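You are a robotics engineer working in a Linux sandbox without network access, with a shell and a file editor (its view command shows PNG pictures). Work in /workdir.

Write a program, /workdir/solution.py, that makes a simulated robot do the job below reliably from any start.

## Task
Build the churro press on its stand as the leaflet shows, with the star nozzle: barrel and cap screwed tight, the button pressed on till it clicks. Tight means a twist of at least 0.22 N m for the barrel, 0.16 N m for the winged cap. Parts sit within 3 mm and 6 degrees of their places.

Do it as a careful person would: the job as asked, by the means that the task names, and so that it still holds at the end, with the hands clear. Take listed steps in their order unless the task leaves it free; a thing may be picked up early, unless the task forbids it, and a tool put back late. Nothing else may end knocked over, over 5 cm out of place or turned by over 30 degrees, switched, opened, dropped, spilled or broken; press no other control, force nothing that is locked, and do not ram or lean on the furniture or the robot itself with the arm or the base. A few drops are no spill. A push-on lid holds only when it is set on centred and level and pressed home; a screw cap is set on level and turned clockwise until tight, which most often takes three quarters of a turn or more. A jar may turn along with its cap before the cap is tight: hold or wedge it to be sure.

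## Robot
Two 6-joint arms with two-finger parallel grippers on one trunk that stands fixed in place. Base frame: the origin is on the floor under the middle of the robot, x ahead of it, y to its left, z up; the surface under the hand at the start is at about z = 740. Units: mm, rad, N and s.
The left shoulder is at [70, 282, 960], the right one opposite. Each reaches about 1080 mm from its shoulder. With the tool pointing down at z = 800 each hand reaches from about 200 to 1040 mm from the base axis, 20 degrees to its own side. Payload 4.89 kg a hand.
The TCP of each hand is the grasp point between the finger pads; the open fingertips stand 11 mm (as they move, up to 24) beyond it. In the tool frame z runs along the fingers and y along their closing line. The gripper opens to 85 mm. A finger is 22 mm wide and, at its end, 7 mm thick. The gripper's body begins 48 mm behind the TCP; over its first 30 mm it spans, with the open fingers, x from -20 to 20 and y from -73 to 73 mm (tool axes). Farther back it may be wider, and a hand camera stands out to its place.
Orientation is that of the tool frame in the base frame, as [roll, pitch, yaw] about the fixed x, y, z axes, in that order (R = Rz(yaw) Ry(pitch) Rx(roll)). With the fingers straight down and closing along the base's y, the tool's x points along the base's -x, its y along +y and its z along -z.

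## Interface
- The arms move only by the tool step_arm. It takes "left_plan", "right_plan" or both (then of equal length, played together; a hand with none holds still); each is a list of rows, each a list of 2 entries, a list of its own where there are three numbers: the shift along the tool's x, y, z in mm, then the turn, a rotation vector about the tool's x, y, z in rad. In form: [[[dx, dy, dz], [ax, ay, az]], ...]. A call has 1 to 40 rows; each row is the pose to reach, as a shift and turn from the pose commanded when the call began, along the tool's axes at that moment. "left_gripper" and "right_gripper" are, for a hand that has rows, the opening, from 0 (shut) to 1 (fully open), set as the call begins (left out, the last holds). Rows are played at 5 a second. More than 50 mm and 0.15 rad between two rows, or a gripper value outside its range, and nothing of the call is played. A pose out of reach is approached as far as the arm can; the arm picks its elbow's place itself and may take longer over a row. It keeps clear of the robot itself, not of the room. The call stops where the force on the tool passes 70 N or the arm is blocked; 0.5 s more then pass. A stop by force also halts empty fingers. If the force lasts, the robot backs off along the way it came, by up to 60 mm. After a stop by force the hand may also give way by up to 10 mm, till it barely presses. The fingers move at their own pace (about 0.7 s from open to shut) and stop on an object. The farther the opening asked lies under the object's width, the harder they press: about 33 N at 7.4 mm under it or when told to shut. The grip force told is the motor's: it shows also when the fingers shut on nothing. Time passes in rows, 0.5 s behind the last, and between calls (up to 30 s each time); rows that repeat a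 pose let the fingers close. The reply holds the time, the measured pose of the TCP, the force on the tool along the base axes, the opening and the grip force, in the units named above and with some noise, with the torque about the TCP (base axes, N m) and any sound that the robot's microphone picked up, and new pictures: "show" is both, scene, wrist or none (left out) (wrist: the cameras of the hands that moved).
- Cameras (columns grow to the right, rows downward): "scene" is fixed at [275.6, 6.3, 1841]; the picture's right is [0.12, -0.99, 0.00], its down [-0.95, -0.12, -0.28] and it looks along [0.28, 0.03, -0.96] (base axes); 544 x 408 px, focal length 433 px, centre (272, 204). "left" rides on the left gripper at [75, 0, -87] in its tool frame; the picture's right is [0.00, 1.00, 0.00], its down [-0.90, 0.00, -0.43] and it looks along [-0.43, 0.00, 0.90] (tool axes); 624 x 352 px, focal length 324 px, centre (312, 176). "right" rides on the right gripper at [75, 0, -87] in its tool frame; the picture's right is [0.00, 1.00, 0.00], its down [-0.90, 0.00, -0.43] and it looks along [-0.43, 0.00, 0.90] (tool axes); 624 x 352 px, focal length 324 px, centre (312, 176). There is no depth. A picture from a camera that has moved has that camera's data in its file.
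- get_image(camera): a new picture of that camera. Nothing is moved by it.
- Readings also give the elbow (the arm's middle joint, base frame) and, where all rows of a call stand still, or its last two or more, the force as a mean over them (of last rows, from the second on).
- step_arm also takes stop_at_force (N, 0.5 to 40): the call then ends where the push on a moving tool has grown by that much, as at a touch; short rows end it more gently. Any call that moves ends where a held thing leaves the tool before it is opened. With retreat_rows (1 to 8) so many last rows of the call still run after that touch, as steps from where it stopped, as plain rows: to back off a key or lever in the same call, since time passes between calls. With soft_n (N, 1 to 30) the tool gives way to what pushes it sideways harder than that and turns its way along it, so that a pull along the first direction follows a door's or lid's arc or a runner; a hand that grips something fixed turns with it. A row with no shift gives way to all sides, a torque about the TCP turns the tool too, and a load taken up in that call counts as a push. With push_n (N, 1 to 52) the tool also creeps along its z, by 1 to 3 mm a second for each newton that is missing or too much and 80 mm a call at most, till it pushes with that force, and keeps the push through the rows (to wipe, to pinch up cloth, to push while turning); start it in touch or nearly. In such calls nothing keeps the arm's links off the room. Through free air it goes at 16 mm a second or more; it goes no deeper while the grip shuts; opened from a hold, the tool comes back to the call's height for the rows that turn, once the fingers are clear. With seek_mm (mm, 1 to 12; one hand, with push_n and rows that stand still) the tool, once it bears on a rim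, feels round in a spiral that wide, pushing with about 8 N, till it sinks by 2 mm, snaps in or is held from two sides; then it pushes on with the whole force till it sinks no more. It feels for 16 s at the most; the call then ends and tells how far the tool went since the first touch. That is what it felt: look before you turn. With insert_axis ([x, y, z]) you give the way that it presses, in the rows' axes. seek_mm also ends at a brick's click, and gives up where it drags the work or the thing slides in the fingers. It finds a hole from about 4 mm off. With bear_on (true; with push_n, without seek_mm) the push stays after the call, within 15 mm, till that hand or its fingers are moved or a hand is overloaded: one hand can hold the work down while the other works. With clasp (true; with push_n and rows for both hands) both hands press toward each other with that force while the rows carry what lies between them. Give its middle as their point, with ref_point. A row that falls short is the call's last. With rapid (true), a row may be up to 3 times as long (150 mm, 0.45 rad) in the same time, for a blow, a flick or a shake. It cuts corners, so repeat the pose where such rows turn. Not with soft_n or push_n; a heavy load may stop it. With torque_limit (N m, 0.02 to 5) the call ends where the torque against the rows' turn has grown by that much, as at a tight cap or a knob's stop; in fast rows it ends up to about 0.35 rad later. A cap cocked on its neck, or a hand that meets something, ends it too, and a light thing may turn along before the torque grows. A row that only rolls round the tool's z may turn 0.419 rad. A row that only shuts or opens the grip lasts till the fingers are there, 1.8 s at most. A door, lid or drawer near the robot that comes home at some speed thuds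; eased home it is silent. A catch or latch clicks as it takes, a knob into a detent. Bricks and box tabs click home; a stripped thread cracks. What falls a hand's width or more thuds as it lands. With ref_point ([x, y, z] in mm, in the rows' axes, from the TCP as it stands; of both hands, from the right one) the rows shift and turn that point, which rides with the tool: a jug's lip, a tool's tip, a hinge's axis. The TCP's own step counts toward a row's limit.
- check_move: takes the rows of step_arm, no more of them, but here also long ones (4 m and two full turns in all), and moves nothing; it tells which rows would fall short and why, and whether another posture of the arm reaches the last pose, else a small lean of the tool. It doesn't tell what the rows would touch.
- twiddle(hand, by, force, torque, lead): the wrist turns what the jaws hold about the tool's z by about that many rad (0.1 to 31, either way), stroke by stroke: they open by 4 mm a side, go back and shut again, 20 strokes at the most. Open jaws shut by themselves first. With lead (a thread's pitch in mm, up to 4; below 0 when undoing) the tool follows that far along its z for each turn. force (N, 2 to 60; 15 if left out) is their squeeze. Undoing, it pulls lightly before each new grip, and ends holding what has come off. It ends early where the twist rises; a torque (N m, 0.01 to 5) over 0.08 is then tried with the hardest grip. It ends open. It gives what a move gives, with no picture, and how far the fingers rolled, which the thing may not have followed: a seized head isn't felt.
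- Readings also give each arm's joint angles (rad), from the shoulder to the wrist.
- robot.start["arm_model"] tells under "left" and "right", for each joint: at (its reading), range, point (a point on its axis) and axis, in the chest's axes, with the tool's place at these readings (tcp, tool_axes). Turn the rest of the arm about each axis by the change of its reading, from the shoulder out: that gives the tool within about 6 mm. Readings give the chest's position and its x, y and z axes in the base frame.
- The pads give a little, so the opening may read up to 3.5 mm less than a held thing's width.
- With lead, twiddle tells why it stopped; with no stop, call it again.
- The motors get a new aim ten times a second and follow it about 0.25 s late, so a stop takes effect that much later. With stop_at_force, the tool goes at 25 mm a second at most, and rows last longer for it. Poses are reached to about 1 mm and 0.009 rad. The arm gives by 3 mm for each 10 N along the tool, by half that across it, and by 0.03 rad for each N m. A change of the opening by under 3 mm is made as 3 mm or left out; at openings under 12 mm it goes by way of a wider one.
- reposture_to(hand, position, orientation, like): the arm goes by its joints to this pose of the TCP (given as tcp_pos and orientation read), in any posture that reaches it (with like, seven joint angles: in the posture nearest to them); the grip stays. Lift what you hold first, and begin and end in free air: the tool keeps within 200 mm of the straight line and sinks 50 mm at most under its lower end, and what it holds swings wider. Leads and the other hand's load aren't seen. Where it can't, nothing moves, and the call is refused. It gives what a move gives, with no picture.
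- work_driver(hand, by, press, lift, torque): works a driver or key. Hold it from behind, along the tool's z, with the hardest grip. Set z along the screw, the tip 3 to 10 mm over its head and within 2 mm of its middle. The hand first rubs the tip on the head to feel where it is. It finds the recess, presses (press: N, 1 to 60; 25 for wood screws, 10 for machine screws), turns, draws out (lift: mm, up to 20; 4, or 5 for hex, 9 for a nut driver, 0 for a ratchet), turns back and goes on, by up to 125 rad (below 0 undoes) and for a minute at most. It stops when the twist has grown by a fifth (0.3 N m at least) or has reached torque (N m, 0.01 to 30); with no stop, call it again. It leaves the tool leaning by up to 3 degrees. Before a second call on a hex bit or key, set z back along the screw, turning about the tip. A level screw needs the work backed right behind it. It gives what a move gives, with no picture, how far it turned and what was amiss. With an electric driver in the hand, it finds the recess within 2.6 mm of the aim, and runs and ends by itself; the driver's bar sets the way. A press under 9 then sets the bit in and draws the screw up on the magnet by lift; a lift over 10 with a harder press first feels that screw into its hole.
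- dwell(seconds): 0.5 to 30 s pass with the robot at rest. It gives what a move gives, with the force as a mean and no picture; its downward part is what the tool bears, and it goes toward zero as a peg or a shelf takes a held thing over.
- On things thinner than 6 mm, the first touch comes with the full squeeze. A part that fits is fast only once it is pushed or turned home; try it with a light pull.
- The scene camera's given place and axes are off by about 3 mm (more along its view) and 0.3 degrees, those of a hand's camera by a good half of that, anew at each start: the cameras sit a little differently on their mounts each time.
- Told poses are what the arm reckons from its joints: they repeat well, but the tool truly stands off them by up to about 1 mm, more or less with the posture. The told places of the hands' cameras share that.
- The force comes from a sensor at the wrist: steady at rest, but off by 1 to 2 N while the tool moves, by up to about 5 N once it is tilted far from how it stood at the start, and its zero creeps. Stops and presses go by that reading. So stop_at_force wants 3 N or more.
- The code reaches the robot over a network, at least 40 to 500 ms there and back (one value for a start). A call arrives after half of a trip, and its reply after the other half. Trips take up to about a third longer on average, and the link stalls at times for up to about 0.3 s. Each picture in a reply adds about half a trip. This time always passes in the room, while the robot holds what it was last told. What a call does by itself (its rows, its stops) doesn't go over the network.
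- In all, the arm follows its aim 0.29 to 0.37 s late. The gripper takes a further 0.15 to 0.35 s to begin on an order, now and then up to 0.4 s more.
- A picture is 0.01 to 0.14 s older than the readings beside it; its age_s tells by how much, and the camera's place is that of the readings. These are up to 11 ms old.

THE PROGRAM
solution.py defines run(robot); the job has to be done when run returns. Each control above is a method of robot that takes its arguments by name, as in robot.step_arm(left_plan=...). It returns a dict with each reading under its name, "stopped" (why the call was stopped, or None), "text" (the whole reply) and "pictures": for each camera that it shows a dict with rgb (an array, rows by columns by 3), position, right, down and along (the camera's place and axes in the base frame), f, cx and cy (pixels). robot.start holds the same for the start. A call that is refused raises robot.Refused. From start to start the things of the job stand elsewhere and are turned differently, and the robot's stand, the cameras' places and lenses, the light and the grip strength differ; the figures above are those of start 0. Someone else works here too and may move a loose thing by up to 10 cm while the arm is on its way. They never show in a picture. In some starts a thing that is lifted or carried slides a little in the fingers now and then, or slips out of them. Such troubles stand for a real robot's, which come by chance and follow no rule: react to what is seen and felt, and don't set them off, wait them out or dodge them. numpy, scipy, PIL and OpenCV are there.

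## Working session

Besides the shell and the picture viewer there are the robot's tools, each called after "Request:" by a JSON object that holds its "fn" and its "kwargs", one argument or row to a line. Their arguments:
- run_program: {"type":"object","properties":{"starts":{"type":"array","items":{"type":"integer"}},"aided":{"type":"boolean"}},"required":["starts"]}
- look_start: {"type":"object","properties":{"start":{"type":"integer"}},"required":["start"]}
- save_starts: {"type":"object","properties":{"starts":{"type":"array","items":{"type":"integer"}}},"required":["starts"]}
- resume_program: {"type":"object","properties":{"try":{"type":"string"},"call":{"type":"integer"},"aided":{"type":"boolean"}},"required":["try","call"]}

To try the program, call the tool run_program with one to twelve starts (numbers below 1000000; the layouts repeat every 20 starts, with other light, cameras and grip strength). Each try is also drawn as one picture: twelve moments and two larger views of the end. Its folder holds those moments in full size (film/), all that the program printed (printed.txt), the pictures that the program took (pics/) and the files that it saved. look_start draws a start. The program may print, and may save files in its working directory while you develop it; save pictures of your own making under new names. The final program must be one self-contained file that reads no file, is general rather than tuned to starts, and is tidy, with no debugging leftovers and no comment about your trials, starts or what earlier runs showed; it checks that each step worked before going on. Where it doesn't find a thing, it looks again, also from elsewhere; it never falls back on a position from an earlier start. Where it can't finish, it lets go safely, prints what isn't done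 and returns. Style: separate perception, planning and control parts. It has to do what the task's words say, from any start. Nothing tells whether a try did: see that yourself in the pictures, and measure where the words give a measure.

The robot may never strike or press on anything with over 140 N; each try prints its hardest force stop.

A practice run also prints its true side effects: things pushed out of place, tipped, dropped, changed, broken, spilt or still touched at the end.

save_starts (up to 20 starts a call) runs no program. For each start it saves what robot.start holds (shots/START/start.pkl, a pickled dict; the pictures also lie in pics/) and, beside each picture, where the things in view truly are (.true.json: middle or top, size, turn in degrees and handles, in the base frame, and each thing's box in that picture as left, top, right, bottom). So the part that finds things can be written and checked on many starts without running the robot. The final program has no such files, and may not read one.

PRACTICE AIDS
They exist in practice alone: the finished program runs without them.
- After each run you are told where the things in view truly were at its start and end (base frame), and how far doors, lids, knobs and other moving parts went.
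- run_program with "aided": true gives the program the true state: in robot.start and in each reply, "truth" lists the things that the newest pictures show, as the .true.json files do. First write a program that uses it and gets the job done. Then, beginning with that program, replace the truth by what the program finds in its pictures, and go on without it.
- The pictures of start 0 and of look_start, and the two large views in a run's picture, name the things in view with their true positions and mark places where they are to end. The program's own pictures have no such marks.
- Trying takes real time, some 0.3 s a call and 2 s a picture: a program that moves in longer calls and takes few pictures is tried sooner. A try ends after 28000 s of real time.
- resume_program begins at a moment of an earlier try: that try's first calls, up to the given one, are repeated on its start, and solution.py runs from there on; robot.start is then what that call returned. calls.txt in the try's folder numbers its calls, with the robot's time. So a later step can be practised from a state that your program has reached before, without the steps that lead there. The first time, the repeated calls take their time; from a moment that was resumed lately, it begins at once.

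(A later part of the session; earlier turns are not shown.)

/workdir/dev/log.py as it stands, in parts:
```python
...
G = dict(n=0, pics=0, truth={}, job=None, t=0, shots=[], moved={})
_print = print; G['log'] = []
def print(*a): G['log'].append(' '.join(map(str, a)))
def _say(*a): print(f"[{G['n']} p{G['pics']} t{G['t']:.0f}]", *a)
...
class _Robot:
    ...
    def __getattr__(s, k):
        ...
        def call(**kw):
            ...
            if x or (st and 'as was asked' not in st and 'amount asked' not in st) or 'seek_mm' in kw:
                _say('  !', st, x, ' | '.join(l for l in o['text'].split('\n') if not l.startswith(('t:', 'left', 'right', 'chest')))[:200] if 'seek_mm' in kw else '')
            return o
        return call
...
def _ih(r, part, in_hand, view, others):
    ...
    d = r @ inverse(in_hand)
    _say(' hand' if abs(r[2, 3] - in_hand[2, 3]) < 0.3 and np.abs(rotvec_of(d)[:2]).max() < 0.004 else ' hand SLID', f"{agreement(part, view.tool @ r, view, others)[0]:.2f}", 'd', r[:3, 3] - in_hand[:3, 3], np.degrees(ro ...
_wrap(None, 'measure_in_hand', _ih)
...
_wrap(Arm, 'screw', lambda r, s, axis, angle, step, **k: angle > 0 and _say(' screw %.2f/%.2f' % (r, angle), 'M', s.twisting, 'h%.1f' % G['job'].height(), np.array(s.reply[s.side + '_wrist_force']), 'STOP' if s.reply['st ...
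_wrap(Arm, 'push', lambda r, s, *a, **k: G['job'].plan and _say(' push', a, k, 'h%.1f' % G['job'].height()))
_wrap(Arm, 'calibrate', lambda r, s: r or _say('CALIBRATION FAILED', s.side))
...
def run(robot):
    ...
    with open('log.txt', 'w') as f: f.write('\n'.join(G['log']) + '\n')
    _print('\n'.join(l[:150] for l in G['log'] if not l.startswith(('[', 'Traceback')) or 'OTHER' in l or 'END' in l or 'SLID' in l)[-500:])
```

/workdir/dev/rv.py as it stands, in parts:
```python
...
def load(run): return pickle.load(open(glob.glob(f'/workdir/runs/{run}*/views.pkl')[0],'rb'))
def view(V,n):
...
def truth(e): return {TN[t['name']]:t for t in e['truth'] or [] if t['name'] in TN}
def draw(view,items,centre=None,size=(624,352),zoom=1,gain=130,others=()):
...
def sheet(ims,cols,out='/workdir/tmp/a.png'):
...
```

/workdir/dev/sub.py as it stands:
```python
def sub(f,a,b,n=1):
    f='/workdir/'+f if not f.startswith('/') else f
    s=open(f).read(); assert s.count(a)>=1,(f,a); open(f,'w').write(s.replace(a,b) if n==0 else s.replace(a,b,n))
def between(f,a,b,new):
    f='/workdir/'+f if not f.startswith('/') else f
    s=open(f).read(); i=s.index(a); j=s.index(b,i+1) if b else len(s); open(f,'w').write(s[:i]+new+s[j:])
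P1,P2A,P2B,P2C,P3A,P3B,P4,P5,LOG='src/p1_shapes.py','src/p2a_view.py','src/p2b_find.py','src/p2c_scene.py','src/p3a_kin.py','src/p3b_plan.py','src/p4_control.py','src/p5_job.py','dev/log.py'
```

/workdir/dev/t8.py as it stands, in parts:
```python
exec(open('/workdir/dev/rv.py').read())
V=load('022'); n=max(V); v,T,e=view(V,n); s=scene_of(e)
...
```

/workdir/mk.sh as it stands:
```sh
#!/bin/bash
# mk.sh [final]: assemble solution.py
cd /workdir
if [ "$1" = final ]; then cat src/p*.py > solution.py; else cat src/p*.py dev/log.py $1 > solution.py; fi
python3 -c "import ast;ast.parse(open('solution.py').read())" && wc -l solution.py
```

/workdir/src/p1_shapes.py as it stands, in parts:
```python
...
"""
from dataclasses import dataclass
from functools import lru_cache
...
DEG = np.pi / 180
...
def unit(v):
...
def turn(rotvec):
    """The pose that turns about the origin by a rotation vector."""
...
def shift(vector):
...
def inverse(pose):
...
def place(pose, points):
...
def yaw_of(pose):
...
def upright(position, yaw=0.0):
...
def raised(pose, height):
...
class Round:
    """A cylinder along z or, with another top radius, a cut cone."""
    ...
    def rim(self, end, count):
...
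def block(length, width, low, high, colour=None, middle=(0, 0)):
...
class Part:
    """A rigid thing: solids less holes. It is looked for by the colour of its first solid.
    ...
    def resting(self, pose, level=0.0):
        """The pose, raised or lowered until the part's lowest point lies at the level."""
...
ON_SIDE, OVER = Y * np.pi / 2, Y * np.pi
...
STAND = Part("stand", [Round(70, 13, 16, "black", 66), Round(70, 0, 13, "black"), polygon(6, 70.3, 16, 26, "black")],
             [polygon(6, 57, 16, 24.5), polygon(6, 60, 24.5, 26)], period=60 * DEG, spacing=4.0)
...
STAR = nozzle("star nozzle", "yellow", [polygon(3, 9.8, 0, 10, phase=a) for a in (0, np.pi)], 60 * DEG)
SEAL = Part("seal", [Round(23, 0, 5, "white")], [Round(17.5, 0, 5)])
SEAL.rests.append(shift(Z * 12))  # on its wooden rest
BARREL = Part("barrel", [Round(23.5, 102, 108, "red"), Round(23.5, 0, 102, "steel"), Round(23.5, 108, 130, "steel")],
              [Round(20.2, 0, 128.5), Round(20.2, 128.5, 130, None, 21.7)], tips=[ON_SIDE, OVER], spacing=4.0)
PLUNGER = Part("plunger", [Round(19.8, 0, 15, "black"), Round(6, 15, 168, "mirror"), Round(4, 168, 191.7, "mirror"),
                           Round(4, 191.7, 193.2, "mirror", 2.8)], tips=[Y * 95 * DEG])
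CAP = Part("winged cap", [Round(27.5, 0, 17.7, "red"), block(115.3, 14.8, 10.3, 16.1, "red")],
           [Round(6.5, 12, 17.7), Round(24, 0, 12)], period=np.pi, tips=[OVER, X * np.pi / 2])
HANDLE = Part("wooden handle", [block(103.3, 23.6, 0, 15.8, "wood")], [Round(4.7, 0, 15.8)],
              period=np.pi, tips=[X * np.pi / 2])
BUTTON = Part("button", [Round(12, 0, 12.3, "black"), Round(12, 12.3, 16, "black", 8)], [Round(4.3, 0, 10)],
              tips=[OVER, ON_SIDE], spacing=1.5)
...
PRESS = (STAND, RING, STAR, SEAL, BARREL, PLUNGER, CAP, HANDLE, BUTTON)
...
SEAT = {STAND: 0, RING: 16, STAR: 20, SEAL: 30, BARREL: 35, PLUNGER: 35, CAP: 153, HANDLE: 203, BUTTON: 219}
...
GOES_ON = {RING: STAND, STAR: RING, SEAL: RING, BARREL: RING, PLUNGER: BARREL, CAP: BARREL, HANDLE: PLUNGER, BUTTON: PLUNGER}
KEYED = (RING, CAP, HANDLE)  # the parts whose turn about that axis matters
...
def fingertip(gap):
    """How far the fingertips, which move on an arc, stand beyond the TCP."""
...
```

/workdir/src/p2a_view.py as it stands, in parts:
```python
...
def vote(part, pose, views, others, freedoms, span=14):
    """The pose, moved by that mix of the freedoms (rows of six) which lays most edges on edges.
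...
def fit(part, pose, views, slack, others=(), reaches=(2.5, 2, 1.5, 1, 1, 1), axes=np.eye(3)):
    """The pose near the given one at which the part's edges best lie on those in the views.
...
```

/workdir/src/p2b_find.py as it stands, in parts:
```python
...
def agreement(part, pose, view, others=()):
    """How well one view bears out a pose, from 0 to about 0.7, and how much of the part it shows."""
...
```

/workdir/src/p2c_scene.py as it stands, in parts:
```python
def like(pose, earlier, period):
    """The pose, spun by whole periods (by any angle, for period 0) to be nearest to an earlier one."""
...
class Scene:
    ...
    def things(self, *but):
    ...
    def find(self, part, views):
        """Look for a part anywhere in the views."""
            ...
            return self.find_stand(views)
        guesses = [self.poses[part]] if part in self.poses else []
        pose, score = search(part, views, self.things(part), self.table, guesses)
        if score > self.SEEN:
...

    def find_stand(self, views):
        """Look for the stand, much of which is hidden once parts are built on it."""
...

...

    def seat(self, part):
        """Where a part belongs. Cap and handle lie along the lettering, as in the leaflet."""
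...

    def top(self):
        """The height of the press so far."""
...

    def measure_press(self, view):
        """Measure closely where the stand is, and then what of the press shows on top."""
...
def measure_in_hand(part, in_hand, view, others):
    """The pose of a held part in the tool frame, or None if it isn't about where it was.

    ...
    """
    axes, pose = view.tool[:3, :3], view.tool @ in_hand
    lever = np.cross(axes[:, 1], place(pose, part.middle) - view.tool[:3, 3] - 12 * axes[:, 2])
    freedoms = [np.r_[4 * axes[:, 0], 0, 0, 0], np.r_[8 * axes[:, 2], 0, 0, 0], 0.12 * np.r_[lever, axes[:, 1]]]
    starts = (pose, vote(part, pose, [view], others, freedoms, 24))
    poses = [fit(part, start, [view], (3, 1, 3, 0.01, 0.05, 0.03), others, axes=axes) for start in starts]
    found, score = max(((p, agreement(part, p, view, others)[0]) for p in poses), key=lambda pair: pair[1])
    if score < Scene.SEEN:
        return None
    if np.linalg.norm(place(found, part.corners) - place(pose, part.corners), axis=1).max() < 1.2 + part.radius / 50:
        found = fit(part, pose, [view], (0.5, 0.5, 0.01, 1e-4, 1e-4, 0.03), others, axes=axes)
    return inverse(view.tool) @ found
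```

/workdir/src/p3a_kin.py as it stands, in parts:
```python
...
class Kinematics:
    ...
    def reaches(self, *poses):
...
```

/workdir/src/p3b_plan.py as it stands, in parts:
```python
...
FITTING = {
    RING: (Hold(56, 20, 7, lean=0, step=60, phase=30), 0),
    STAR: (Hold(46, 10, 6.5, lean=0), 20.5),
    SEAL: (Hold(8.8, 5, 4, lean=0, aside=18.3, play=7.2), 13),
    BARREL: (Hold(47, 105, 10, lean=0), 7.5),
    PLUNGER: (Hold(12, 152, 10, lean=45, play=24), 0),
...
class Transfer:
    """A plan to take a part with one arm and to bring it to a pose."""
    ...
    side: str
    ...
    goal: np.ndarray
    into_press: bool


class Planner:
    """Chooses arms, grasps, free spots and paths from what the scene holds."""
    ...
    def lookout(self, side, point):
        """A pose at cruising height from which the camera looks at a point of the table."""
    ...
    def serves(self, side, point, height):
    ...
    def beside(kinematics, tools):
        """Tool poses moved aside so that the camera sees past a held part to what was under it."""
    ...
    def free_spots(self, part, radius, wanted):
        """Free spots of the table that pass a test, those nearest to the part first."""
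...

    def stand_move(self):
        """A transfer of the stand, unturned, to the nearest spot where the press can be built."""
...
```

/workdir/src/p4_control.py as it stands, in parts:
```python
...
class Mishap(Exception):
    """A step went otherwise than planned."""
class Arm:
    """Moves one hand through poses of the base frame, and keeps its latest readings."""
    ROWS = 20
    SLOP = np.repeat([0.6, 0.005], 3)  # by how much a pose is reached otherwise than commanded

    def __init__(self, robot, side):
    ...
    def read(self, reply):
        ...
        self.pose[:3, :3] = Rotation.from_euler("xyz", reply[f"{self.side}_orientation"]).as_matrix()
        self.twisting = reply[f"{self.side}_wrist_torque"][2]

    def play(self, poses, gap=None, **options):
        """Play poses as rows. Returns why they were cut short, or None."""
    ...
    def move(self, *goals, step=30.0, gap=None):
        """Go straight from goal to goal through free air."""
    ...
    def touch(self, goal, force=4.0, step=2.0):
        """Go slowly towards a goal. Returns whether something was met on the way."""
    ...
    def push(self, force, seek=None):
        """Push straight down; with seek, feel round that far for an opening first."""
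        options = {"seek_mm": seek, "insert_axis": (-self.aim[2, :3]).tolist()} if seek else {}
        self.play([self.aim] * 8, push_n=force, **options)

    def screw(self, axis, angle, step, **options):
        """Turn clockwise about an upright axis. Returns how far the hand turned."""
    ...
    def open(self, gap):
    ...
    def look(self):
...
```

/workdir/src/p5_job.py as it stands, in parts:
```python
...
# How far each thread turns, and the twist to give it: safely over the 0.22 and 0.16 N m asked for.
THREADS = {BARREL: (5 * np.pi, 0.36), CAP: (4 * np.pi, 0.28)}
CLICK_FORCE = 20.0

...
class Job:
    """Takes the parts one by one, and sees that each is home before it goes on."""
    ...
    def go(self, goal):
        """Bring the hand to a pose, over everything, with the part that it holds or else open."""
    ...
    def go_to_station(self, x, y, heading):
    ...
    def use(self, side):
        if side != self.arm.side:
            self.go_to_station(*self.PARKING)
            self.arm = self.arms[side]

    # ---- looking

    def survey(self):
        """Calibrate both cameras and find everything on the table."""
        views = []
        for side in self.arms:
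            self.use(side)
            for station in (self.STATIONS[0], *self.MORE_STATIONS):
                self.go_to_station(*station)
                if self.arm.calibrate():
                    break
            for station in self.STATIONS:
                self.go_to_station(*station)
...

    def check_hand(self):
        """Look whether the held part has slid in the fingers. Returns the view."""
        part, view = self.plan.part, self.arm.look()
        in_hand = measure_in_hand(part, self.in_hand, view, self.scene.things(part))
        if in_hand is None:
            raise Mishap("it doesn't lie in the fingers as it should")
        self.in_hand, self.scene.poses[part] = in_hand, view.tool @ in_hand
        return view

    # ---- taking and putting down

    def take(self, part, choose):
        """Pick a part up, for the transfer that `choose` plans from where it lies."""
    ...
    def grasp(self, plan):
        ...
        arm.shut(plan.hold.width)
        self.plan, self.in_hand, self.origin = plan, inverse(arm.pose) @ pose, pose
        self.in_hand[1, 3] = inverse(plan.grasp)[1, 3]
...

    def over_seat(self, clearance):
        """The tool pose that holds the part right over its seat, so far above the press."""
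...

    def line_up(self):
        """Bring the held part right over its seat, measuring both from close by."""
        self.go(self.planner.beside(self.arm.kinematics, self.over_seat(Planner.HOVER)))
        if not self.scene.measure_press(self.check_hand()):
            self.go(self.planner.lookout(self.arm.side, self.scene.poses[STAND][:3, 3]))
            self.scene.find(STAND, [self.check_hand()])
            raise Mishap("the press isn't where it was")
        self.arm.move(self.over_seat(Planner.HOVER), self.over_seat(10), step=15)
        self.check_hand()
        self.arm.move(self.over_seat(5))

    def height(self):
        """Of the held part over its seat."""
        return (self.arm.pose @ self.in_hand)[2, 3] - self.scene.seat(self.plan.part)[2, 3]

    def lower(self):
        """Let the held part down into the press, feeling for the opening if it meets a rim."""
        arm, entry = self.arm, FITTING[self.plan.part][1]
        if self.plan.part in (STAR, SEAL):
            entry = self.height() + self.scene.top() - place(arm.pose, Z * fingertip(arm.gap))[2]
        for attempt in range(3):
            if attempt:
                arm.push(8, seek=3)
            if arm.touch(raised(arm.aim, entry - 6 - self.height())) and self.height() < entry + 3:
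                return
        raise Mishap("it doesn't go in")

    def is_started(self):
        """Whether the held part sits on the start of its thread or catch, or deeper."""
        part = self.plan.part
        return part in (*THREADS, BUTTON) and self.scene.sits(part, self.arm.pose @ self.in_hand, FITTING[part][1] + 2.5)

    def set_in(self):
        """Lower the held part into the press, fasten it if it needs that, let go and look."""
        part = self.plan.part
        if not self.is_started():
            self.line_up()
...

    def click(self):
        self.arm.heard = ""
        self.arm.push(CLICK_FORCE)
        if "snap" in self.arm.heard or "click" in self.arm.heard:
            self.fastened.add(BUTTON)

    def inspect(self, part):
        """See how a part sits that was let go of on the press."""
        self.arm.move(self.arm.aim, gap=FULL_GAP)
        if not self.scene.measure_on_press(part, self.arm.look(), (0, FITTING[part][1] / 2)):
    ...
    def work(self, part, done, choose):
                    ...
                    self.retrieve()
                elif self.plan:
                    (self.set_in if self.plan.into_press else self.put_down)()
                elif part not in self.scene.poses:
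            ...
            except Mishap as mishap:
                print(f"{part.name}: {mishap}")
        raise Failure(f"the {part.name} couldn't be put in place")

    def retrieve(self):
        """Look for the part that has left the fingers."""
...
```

View /workdir/runs/024_start0/film.png

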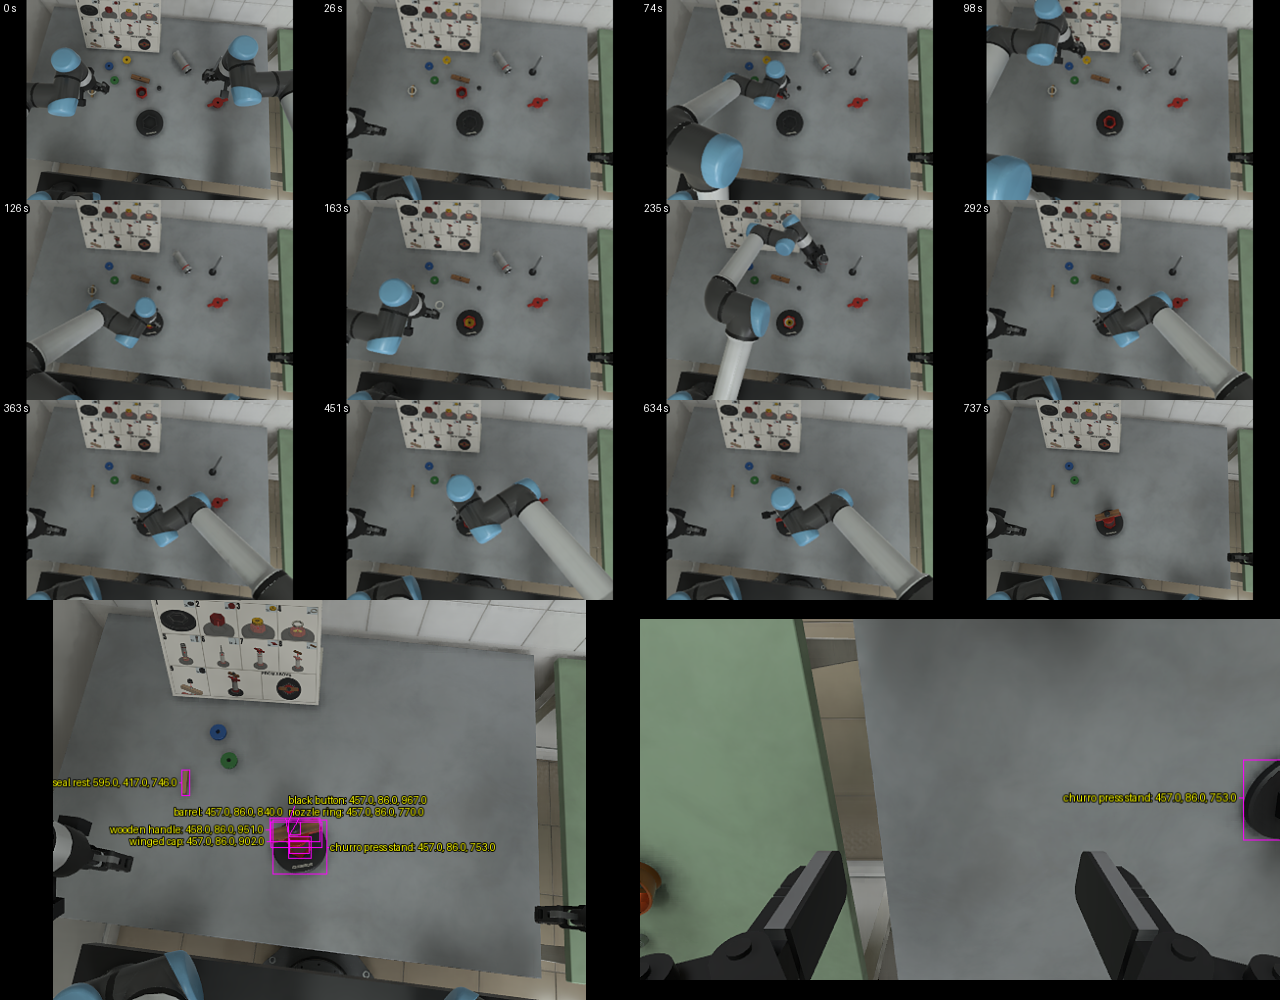

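```bash
cd /workdir && tail -n 7 runs/024*/calls.txt | cut -c1-260; cat > dev/z.py <<'E'
# z.py RUN PARTNAME size zoom n n n : zoomed overlays
exec(open('/workdir/dev/rv.py').read())
V=load(sys.argv[1]); ims=[]; part=eval(sys.argv[2]); size=int(sys.argv[3]); zoom=float(sys.argv[4])
for n in map(int,sys.argv[5:]):
    v,T,e=view(V,n); pose=T[part]
    im=draw(v,[(part,pose)],place(pose,part.middle if part not in (BARREL,PLUNGER) else Z*part.height*0.75),(size,size),zoom,others=list(T.items())); cv2.putText(im,str(n),(5,25),0,.7,(0,255,255),2); ims.append(im)
sheet(ims,min(len(ims),max(1,int(1300//(size*zoom)))))
E
python3 dev/z.py 024 BARREL 300 2.1 33 34 42 45
```

```text
327 722.4 s step_arm
328 723.6 s step_arm
329 726.1 s step_arm
330 728.5 s step_arm
331 730.9 s step_arm
332 732.2 s step_arm
333 736.7 s step_arm
```

View /workdir/tmp/a.png

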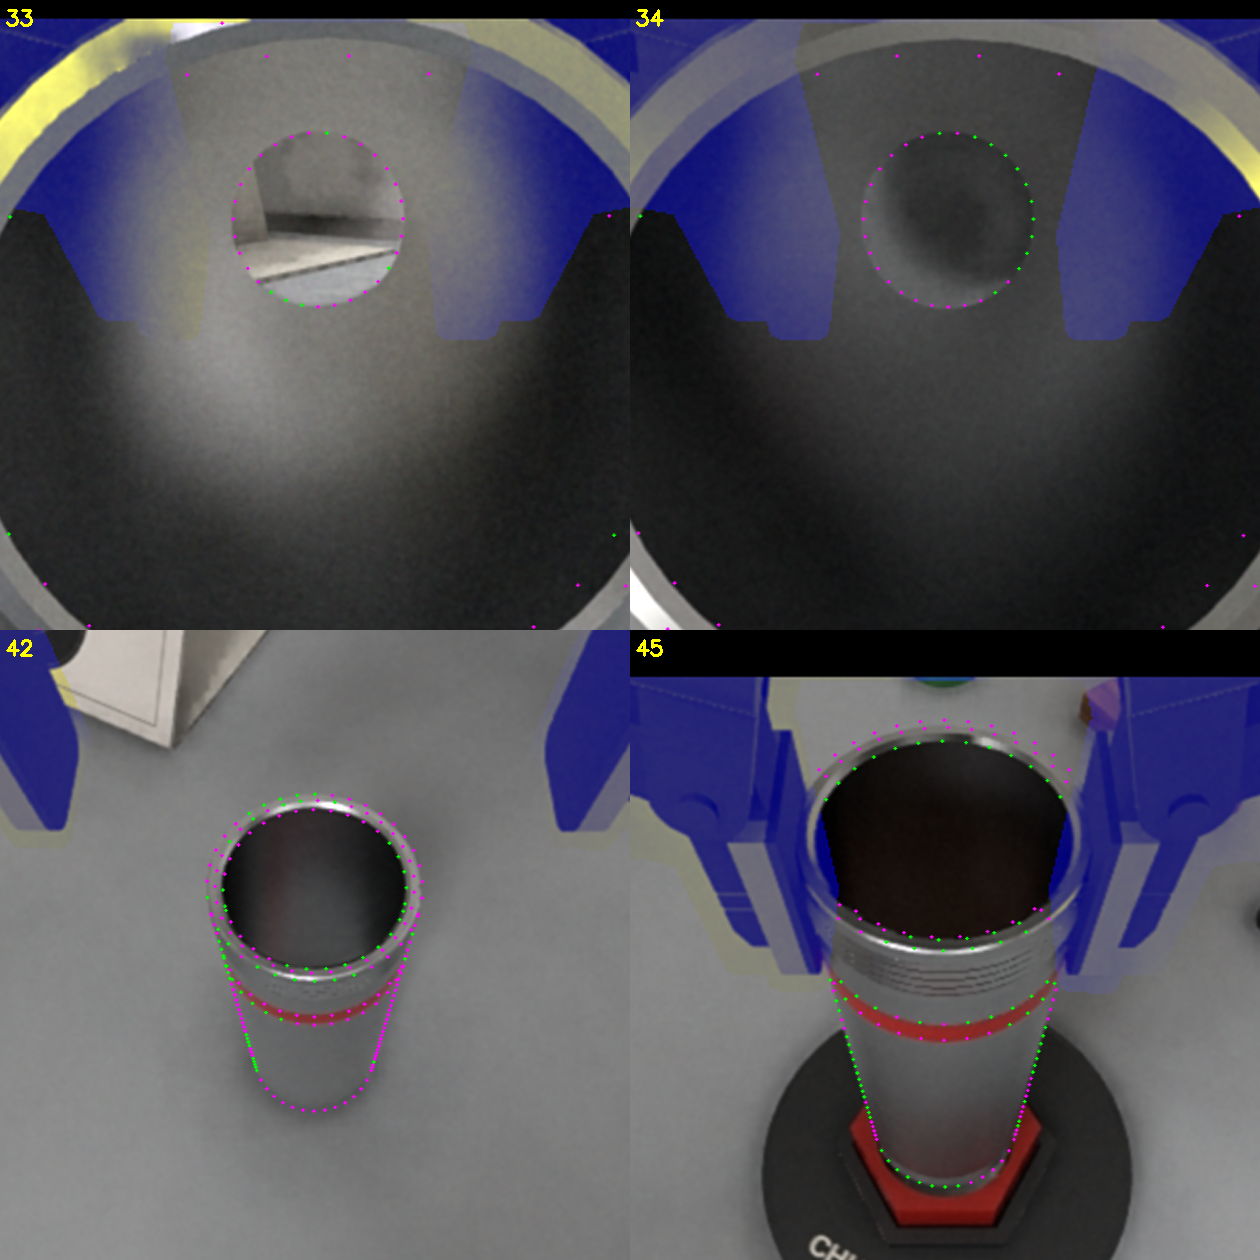

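```bash
cd /workdir && cat > dev/t7.py <<'E'
exec(open('/workdir/dev/rv.py').read())
data=[]
for run,ns in (('020',(31,32,33,34,35,36)),('024',(41,42,43,44,45,46))):
    V=load(run)
    for n in ns:
        v,T,e=view(V,n); t=truth(e)[BARREL]
        data.append((v,[(p,q) for p,q in T.items() if p is not BARREL],upright(np.array(t['centre'])-BARREL.middle+[-0.2,0.7,-0.2])))
def barrel(r=20.2,c=1.5,s0=102,s1=108,oc=0,drop=()):
    s=[Round(23.5, s0, s1, "red"), Round(23.5, 0, s0, "steel"), Round(23.5, s1, 130-oc, "steel")]
    if oc: s.append(Round(23.5,130-oc,130,"steel",23.5-oc))
    h=[Round(r,0,130-c),Round(r,130-c,130,top_radius=r+c)]
    m=Part("barrel",s,h,tips=[ON_SIDE,OVER],spacing=4.0)
    rad=np.hypot(*m.edge_points[:,:2].T); z=m.edge_points[:,2]; keep=np.ones(len(z),bool)
    if 'in' in drop: keep&=~((z>129.9)&(rad<r+c+0.1))
    if 'out' in drop: keep&=~((z>129.9)&(rad>r+c+0.1))
    if 'side' in drop: keep&=~((z>125)&(rad>23.4))
    m.edge_points,m.edge_directions=m.edge_points[keep],m.edge_directions[keep]
    return m
def test(m):
    E=[];S=[]
    for v,oth,pose in data:
        for dz in (-1.5,1.5):
            p=fit(m,raised(pose,dz),[v],(3,3,3,0.005,0.005,0.01),oth); E.append(p[:3,3]-pose[:3,3]); S.append(agreement(m,p,v,oth)[0])
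    E=np.array(E); return f"S {np.mean(S):.2f} min {min(S):.2f} mean {E.mean(0)} sd {E.std(0)}"
for k in [{},dict(oc=.8),dict(drop=('in',)),dict(drop=('in','out')),dict(oc=.8,drop=('in','out')),dict(oc=1,drop=('in','out')),dict(oc=.8,drop=('in','side')),
  dict(oc=.8,drop=('in','out'),r=20.5),dict(oc=.8,drop=('in','out'),r=20.5,c=1.2),dict(oc=.8,drop=('in','out'),r=20.5,c=2),dict(oc=.8,drop=('in','out'),r=20.0,c=1.2),dict(oc=.8,drop=('in','out'),r=20.5,s0=101.5,s1=107.5),dict(oc=.8,drop=('in','out'),r=20.5,s0=101,s1=107)]:
    print(k,test(barrel(**k)))
E
python3 dev/t7.py; python3 dev/z.py 024 CAP 340 1.85 54 55 57 60
```

```text
{} S 0.36 min 0.23 mean [-0.12 -0.09  0.09] sd [0.45 0.42 1.73]
{'oc': 0.8} S 0.36 min 0.20 mean [-0.19 -0.12  0.18] sd [0.41 0.39 1.63]
{'drop': ('in',)} S 0.41 min 0.27 mean [-0.18 -0.12  0.56] sd [0.41 0.39 1.41]
{'drop': ('in', 'out')} S 0.48 min 0.28 mean [-0.25 -0.23  1.23] sd [0.43 0.42 1.07]
{'oc': 0.8, 'drop': ('in', 'out')} S 0.44 min 0.21 mean [-0.22 -0.16  0.65] sd [0.43 0.38 1.36]
{'oc': 1, 'drop': ('in', 'out')} S 0.43 min 0.19 mean [-0.23 -0.16  0.62] sd [0.42 0.39 1.33]
{'oc': 0.8, 'drop': ('in', 'side')} S 0.41 min 0.22 mean [-0.21 -0.15  0.53] sd [0.44 0.38 1.5 ]
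{'oc': 0.8, 'drop': ('in', 'out'), 'r': 20.5} S 0.47 min 0.21 mean [-0.16 -0.1   0.41] sd [0.35 0.37 1.09]
{'oc': 0.8, 'drop': ('in', 'out'), 'r': 20.5, 'c': 1.2} S 0.45 min 0.19 mean [-0.16 -0.13  0.44] sd [0.33 0.43 1.14]
{'oc': 0.8, 'drop': ('in', 'out'), 'r': 20.5, 'c': 2} S 0.43 min 0.22 mean [-0.2  -0.14  0.72] sd [0.41 0.39 1.29]
{'oc': 0.8, 'drop': ('in', 'out'), 'r': 20.0, 'c': 1.2} S 0.43 min 0.24 mean [-0.2  -0.15  0.63] sd [0.42 0.38 1.22]
{'oc': 0.8, 'drop': ('in', 'out'), 'r': 20.5, 's0': 101.5, 's1': 107.5} S 0.47 min 0.20 mean [-0.09 -0.05  0.34] sd [0.3  0.36 1.03]
{'oc': 0.8, 'drop': ('in', 'out'), 'r': 20.5, 's0': 101, 's1': 107} S 0.44 min 0.19 mean [-0.03  0.01  0.2 ] sd [0.28 0.36 1.03]
```

View /workdir/tmp/a.png

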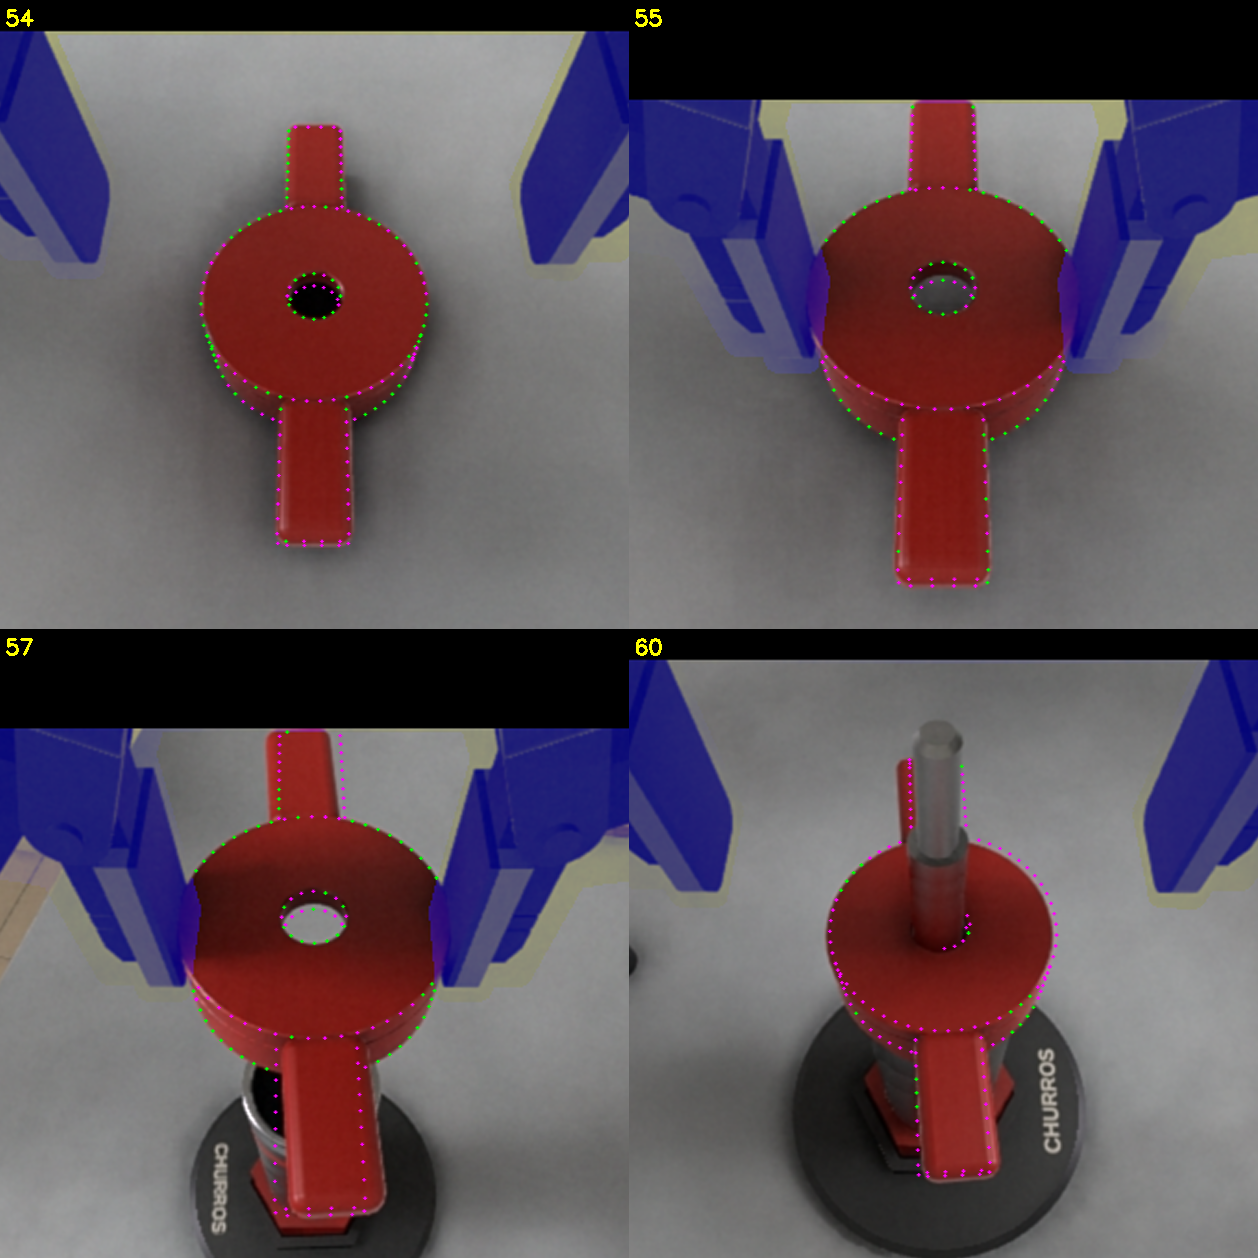

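```bash
cd /workdir && cat > solution.py <<'E'
def run(robot):
    def show(tag,r): print(tag, r['left_tcp_pos'], r['left_wrist_force'], r['left_finger_gap'], r['stopped'], r['text'].partition('heard')[2][:30])
    show('start',robot.start)
    z=[[0,0,0],[0,0,0]]
    show('push',robot.step_arm(left_plan=[z]*8,push_n=20))
    show('dwell',robot.dwell(seconds=1))
    show('open',robot.step_arm(left_plan=[z]*4,left_gripper=38/85))
    show('up',robot.step_arm(left_plan=[[[0,0,-12],[0,0,0]],[[0,0,-24],[0,0,0]],[[0,0,-36],[0,0,0]]]))
    show('dwell',robot.dwell(seconds=1))
E
```

```text
(no output)
```

Request:
{"fn": "resume_program", "kwargs": {
  "try": "runs/024_start0",
  "call": 329
}}

```text
start 0: the program ran to its end; ended at 735 s after 5 calls; force stops 0; side effects: none; picture: runs/025_start0/film.png
truly, at the start (base frame, mm): churro press stand middle [457.0, 86.0, 753.0], turned -74.0 degrees; nozzle ring middle [615.0, 151.0, 754.0], turned 43.0 degrees; star nozzle middle [799.0, 263.0, 745.0], turned -174.0 degrees; white seal middle [594.0, 417.0, 754.0], turned -84.0 degrees; plunger middle [781.0, -221.0, 837.0], turned -64.0 degrees; wooden handle middle [694.0, 170.0, 748.0], turned 80.0 degrees; barrel middle [814.0, -47.0, 764.0], turned -142.0 degrees; winged cap middle [607.0, -256.0, 749.0], turned -64.0 degrees; black button middle [653.0, 61.0, 748.0], turned 1.0 degrees; seal rest middle [594.0, 417.0, 746.0], turned -84.0 degrees; round nozzle middle [670.0, 310.0, 745.0], turned -90.0 degrees; square nozzle middle [750.0, 355.0, 745.0], turned -90.0 degrees
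truly, at the end (base frame, mm): churro press stand middle [457.0, 86.0, 753.0], turned -74.0 degrees; nozzle ring middle [457.0, 86.0, 770.0], turned 44.0 degrees; star nozzle middle [457.0, 87.0, 765.0], turned 162.0 degrees; white seal middle [457.0, 87.0, 772.0], turned -127.0 degrees; wooden handle middle [458.0, 86.0, 951.0], turned 112.0 degrees; barrel middle [457.0, 86.0, 840.0], turned -112.0 degrees; winged cap middle [457.0, 86.0, 902.0], turned -69.0 degrees; black button middle [457.0, 86.0, 967.0], turned -4.0 degrees; round nozzle middle [670.0, 310.0, 745.0], turned -90.0 degrees; seal rest middle [595.0, 417.0, 746.0], turned -84.0 degrees
start [458.1, 84.5, 989.1] [-0.2, 0.3, 1.8] 23.9 stopped in row 10 (left hand): the force on the tool changed by as much as was asked; the commanded pose now lies on the row's line, as far along as the tool got 
push [458.3, 83.9, 987.6] [-0.8, 1.7, 19.4] 23.9 None : snap
dwell [458.3, 83.9, 987.6] [-0.8, 1.8, 19.3] 23.9 None 
open [458.2, 84.0, 987.8] [-0.4, 0.2, 0.9] 37.6 None 
up [457.5, 84.1, 1015.0] [0.1, 0.0, 0.7] 38.0 None 
dwell [457.6, 84.1, 1014.9] [-0.4, 0.3, 0.6] 38.0 None
```

```bash
cd /workdir && cat > dev/t7.py <<'E'
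exec(open('/workdir/dev/rv.py').read())
def collect(part,spec):
    data=[]
    for run,ns in spec:
        V=load(run)
        for n in ns:
            v,T,e=view(V,n); t=truth(e)[part]
            data.append((v,[(p,q) for p,q in T.items() if p is not part],upright(np.array(t['centre'])-part.middle+[-0.2,0.7,-0.2],t['yaw']*DEG)))
    return data
def test(m,data):
    E=[];S=[]
    for v,oth,pose in data:
        for dz in (-1.5,1.5):
            p=fit(m,raised(pose,dz),[v],(3,3,3,0.005,0.005,0.05),oth); E.append(p[:3,3]-pose[:3,3]); S.append(agreement(m,p,v,oth)[0])
    E=np.array(E); return f"S {np.mean(S):.2f} min {min(S):.2f} mean {E.mean(0)} sd {E.std(0)}"
data=collect(BARREL,(('020',(31,32,33,34,35,36)),('024',(41,42,43,44,45,46))))
def barrel(r=20.5,h=129,s0=101.5,s1=107.5,R=23.5,lo=0):
    return Part("barrel",[Round(R, s0, s1, "red"), Round(R, lo, s0, "steel"), Round(R, s1, h, "steel")],[Round(r,lo,h)],spacing=4.0)
for k in [{},dict(h=128.5),dict(h=128.5,r=20.2),dict(h=129,r=20.8),dict(h=129,R=23.2),dict(h=129,R=23.2,lo=0.7),dict(h=129.3,R=23.2,r=20.8,lo=0.7),dict(h=128.7,R=23.2,r=20.5,lo=0.7,s0=102,s1=108)]:
    print(k,test(barrel(**k),data))
data=collect(CAP,(('020',(43,44,45,46,47,48)),('024',(53,54,55,56,57,60))))
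def cap(L=115.3,W=14.8,w0=10.3,w1=16.1,h=17.7,c=12,R=27.5):
    return Part("c",[Round(R, 0, h, "red"), block(L, W, w0, w1, "red")],[Round(6.5, c, h), Round(24, 0, c)],period=np.pi)
for k in [{},dict(c=13.5),dict(c=13.5,W=15.6),dict(c=13.5,W=16),dict(c=13.5,W=15.6,L=116),dict(c=13.5,W=15.6,L=116,w1=15.5),dict(c=13.5,W=15.6,L=116,w0=11,w1=16.5),dict(c=13.5,W=15.6,L=116,h=18),dict(c=14,W=15.6,L=116,h=18,w0=12,w1=16.5)]:
    print(k,test(cap(**k),data))
E
python3 dev/t7.py
```

```text
{} S 0.41 min 0.21 mean [-0.08 -0.06  0.22] sd [0.3  0.44 1.29]
{'h': 128.5} S 0.41 min 0.22 mean [-0.12 -0.08  0.32] sd [0.31 0.39 1.26]
{'h': 128.5, 'r': 20.2} S 0.40 min 0.21 mean [-0.19 -0.11  0.44] sd [0.38 0.38 1.48]
{'h': 129, 'r': 20.8} S 0.42 min 0.23 mean [-0.01 -0.02 -0.01] sd [0.31 0.45 1.36]
{'h': 129, 'R': 23.2} S 0.40 min 0.19 mean [-0.47 -0.36  0.94] sd [0.52 0.57 1.41]
{'h': 129, 'R': 23.2, 'lo': 0.7} S 0.40 min 0.20 mean [-0.51 -0.4   0.97] sd [0.55 0.57 1.39]
{'h': 129.3, 'R': 23.2, 'r': 20.8, 'lo': 0.7} S 0.40 min 0.20 mean [-0.42 -0.34  0.57] sd [0.47 0.55 1.37]
{'h': 128.7, 'R': 23.2, 'r': 20.5, 'lo': 0.7, 's0': 102, 's1': 108} S 0.38 min 0.22 mean [-0.59 -0.4   1.06] sd [0.64 0.47 1.43]
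{} S 0.44 min 0.27 mean [ 0.15 -0.04  0.15] sd [0.29 0.29 0.95]
{'c': 13.5} S 0.46 min 0.26 mean [ 0.14  0.03 -0.12] sd [0.3  0.26 0.65]
{'c': 13.5, 'W': 15.6} S 0.53 min 0.45 mean [ 0.09  0.09 -0.42] sd [0.32 0.25 0.49]
{'c': 13.5, 'W': 16} S 0.49 min 0.40 mean [ 0.11  0.13 -0.48] sd [0.34 0.25 0.53]
{'c': 13.5, 'W': 15.6, 'L': 116} S 0.54 min 0.46 mean [ 0.14  0.07 -0.49] sd [0.36 0.2  0.61]
{'c': 13.5, 'W': 15.6, 'L': 116, 'w1': 15.5} S 0.53 min 0.45 mean [ 0.14  0.05 -0.42] sd [0.35 0.21 0.53]
{'c': 13.5, 'W': 15.6, 'L': 116, 'w0': 11, 'w1': 16.5} S 0.53 min 0.44 mean [ 0.11  0.12 -0.57] sd [0.36 0.26 0.64]
{'c': 13.5, 'W': 15.6, 'L': 116, 'h': 18} S 0.51 min 0.39 mean [ 0.14  0.09 -0.74] sd [0.37 0.22 0.6 ]
{'c': 14, 'W': 15.6, 'L': 116, 'h': 18, 'w0': 12, 'w1': 16.5} S 0.53 min 0.45 mean [ 0.11  0.12 -0.85] sd [0.36 0.26 0.6 ]
```

```bash
cd /workdir && python3 - <<'E'
exec(open('/workdir/dev/sub.py').read())
between(P1,'BARREL = Part(','PLUNGER = Part(','''BARREL = Part("barrel", [Round(23.5, 101.5, 107.5, "red"), Round(23.5, 0, 101.5, "steel"), Round(23.5, 107.5, 129, "steel")],
              [Round(20.7, 0, 129)], tips=[ON_SIDE, OVER], spacing=4.0)
''')
sub(P1,'block(115.3, 14.8, 10.3, 16.1, "red")','block(115.6, 15.6, 10.3, 16.1, "red")')
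sub(P1,'[Round(6.5, 12, 17.7), Round(24, 0, 12)]','[Round(6.5, 13.5, 17.7), Round(24, 0, 13.5)]')
sub(P2C,'''        guesses = [self.poses[part]] if part in self.poses else []
''','''        guesses = [self.grounded(part, self.poses[part])] if part in self.poses else []
''')
sub(P2C,'''    def find_stand(self, views):''','''    def grounded(self, part, pose):
        """The pose, set right on the table if it is nearly there."""
        on_table = part.resting(pose, self.table)
        return on_table if abs(on_table[2, 3] - pose[2, 3]) < 4 else pose

    def find_stand(self, views):''')
between(P2C,'    def seat(self','    def top(self','''    def axis(self, part):
        """The middle of the top of a part of the press, without its height."""
        return place(self.poses[part], Z * part.height)[:2]

    def seat(self, part, on=None):
        """Where a part belongs. Cap and handle lie along the lettering, as in the leaflet."""
        base, guide = self.poses[STAND], self.poses[CAP if part is HANDLE else STAND]
        return upright([*self.axis(on or GOES_ON[part]), base[2, 3] + SEAT[part]], yaw_of(guide))

''')
between(P2C,'''    axes, pose = view.tool[:3, :3], view.tool @ in_hand''','''    poses = [fit(part, start, [view], (3, 1, 3''','''    axes, pose = view.tool[:3, :3], view.tool @ in_hand
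    lever = np.cross(axes[:, 1], place(pose, part.middle) - view.tool[:3, 3] - 12 * axes[:, 2])
    level = unit(np.cross(axes[:, 1], Z))
    slides = [np.r_[4 * level, 0, 0, 0], np.r_[9 * np.cross(level, axes[:, 1]), 0, 0, 0]]
    turns = [0.12 * np.r_[lever, axes[:, 1]]] + [np.r_[0, 0, 0, 0.2 * pose[:3, 2]]] * (part.period > 0)
    starts = [pose] + [vote(part, pose, [view], others, [*slides, turning], 24) for turning in turns]
''')
between(P2C,'''    if np.linalg.norm(place(found, part.corners)''','''    return inverse(view.tool) @ found''','''    pose, ends = like(pose, found, 0), np.outer([0, part.height], Z)
    lift = np.abs((found[2, :3] - pose[2, :3]) @ part.corners.T).max()
    if np.linalg.norm(place(found, ends) - place(pose, ends), axis=1).max() + lift < 1.4 + part.radius / 50:
        found = fit(part, pose, [view], (0.5, 0.5, 0.01, 1e-4, 1e-4, 0.03), others, axes=axes)
''')
sub(P4,'''        self.twisting = reply''','''        self.bearing = reply[f"{self.side}_wrist_force"][2]
        self.twisting = reply''')
sub(P4,'''        """Push straight down; with seek, feel round that far for an opening first."""''','''        """Push straight down and ease off; with seek, feel round that far for an opening first."""''')
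sub(P4,'''        self.play([self.aim] * 8, push_n=force, **options)
''','''        self.play([self.aim] * 8, push_n=force, **options)
        self.play([raised(self.aim, self.GIVE * max(self.bearing, 0))] * 2)
''')
sub(P4,'''    ROWS = 20
''','''    ROWS = 20
    GIVE = 0.4  # mm by which the arm gives for each newton of a push
''')
sub(P3B,'''    into_press: bool
''','''    into_press: bool
    mishaps: int = 0
''')
sub(P3B,'''    def stand_move(self):''','''    def way_out(self, plan, in_hand):
        """The transfer, changed so that it ends on a free spot of the table."""
        part, kinematics = plan.part, self.kinematics[plan.side]
        rest = part.resting(shift(-place(plan.goal, part.middle)) @ plan.goal)
        spots = self.free_spots(part, int(part.radius) + 40, lambda spot: self.serves(plan.side, spot, 380))
        goals = (upright(spot + 4 * Z, yaw) @ rest for spot in spots for yaw in np.array([0, 1, -1, 2]) * np.pi / 2)
        goal = next((goal for goal in goals if kinematics.reaches(goal @ inverse(in_hand))), plan.goal)
        return Transfer(part, plan.side, plan.hold, plan.grasp, goal, False)

    def stand_move(self):''')
sub(P5,'''THREADS = {BARREL: (5 * np.pi, 0.36), CAP: (4 * np.pi, 0.28)}
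''','''THREADS = {BARREL: (15.8, 0.36), CAP: (12.5, 0.28)}
PAST_SHOULDER = 26.0  # at this height over its seat, the cap has the plunger's thick rod in its hole
''')
between(P5,'    def check_hand(','    # ---- taking','''    def check_hand(self):
        """Look whether the held part has slid in the fingers. Returns the view."""
        part, view = self.plan.part, self.arm.look()
        in_hand = measure_in_hand(part, self.in_hand, view, self.scene.things(part))
        if in_hand is not None:
            self.in_hand = in_hand
        elif self.plan.into_press:
            raise Mishap("it doesn't lie in the fingers as it should")
        self.scene.poses[part] = view.tool @ self.in_hand
        return view

''')
sub(P5,'self.plan, self.in_hand, self.origin = plan, inverse(arm.pose) @ pose, pose','self.plan, self.in_hand = plan, inverse(arm.pose) @ pose')
between(P5,'    def over_seat(','    def line_up(','''    def over_seat(self, height, on=None):
        """The tool pose that holds the part so high over its seat, turned to end as it should."""
        part = self.plan.part
        seat = self.scene.seat(part, on) @ turn(Z * THREADS.get(part, [0])[0])
        return self.tool_for(raised(like(seat, self.plan.goal, part.period if part in KEYED else 0), height))

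    def over_press(self, clearance):
        """The tool pose that holds the part so far above the topmost thing that it has to pass."""
        part = self.plan.part
        return self.over_seat(self.scene.top() + clearance - self.scene.seat(part)[2, 3], PLUNGER if part is CAP else None)

''')
between(P5,'    def line_up(','    def is_started(','''    def line_up(self):
        """Bring the held part right over the press, measuring both from close by."""
        self.go(self.planner.beside(self.arm.kinematics, self.over_press(Planner.HOVER)))
        if not self.scene.measure_press(self.check_hand()):
            self.go(self.planner.lookout(self.arm.side, self.scene.poses[STAND][:3, 3]))
            self.scene.find(STAND, [self.check_hand()])
            raise Mishap("the press isn't where it was")
        self.arm.move(self.over_press(Planner.HOVER), self.over_press(10), step=15)
        self.check_hand()
        self.arm.move(self.over_press(5))

    def height(self):
        """Of the held part over its seat."""
        return (self.arm.pose @ self.in_hand)[2, 3] - self.scene.seat(self.plan.part)[2, 3]

    def sink(self, height, beyond):
        """Let the held part down to a height, or a little beyond, feeling for the opening at a rim."""
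        for attempt in range(2):
            if attempt:
                self.arm.push(8, seek=3)
            met = self.arm.touch(raised(self.arm.aim, height - beyond - self.height()))
            if self.height() < height + 3.5 and (met or not beyond):
                return
        raise Mishap("it doesn't go in")

    def lower(self):
        """Let the held part down into the press until it bears, or the fingers do."""
        part, entry = self.plan.part, FITTING[self.plan.part][1]
        if part in (STAR, SEAL):
            entry = self.height() + self.scene.top() - place(self.arm.pose, Z * fingertip(self.arm.gap))[2]
        if part is CAP:
            self.sink(PAST_SHOULDER, 0)
            self.arm.move(self.over_seat(PAST_SHOULDER - 5))
        self.sink(entry, 8)

''')
between(P5,'    def click(','    def inspect(','''    def click(self):
        for force in (CLICK_FORCE, 1.6 * CLICK_FORCE):
            self.arm.heard = ""
            self.arm.push(force)
            if "snap" in self.arm.heard or "click" in self.arm.heard:
                self.fastened.add(BUTTON)
                return

''')
sub(P5,'''                elif self.plan:
''','''                elif self.plan and self.plan.mishaps > 3:
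                    self.plan = self.planner.way_out(self.plan, self.in_hand)
                elif self.plan:
''')
sub(P5,'''                print(f"{part.name}: {mishap}")
''','''                print(f"{part.name}: {mishap}")
                if self.plan:
                    self.plan.mishaps += 1
''')
between(P5,'def run(robot)',None,'''def run(robot):
    job = Job(robot)
    try:
        job.build()
        print("The churro press is built.")
    except (Failure, Mishap) as trouble:
        print(f"Stopped, because {trouble}. Not done:", ", ".join(p.name for p in PRESS if p not in job.scene.built))
        job.let_go()
''')
sub(P5,'''        self.go_to_station(*self.PARKING)


def run''','''        self.go_to_station(*self.PARKING)

    def let_go(self):
        """Put down what is held, and bring the hand clear, as far as that can be done."""
        with suppress(Mishap):
            if self.plan and self.arm.held_width and not self.is_started():
                self.plan = self.planner.way_out(self.plan, self.in_hand)
                self.put_down()
        with suppress(Mishap):
            if self.plan:
                self.release()
            self.go_to_station(*self.PARKING)


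def run''')
sub(P1,'from dataclasses','from contextlib import suppress\nfrom dataclasses')
sub(LOG,"_say(' hand' if abs","_say(' hand' if abs")
sub(LOG,'''    _print('\\n'.join(l[:150] for l in G['log'] if not l.startswith(('[', 'Traceback')) or 'OTHER' in l or 'END' in l or 'SLID' in l)[-500:])''','''    _print('\\n'.join(l[:110] for l in G['log'] if not l.startswith(('[', 'Traceback', 'The churro')) or 'END' in l)[-400:])''')
sub(LOG,"_say(' push', a, k,","_say(' push', a, k, s.bearing,")
sub(LOG,"for l in o['text'].split('\\n') if not l.startswith(('t:', 'left', 'right', 'chest')))[:200]","for l in o['text'].split('\\n') if 'first touch' in l)[-30:]")
E
./mk.sh
```

```text
1744 solution.py
```

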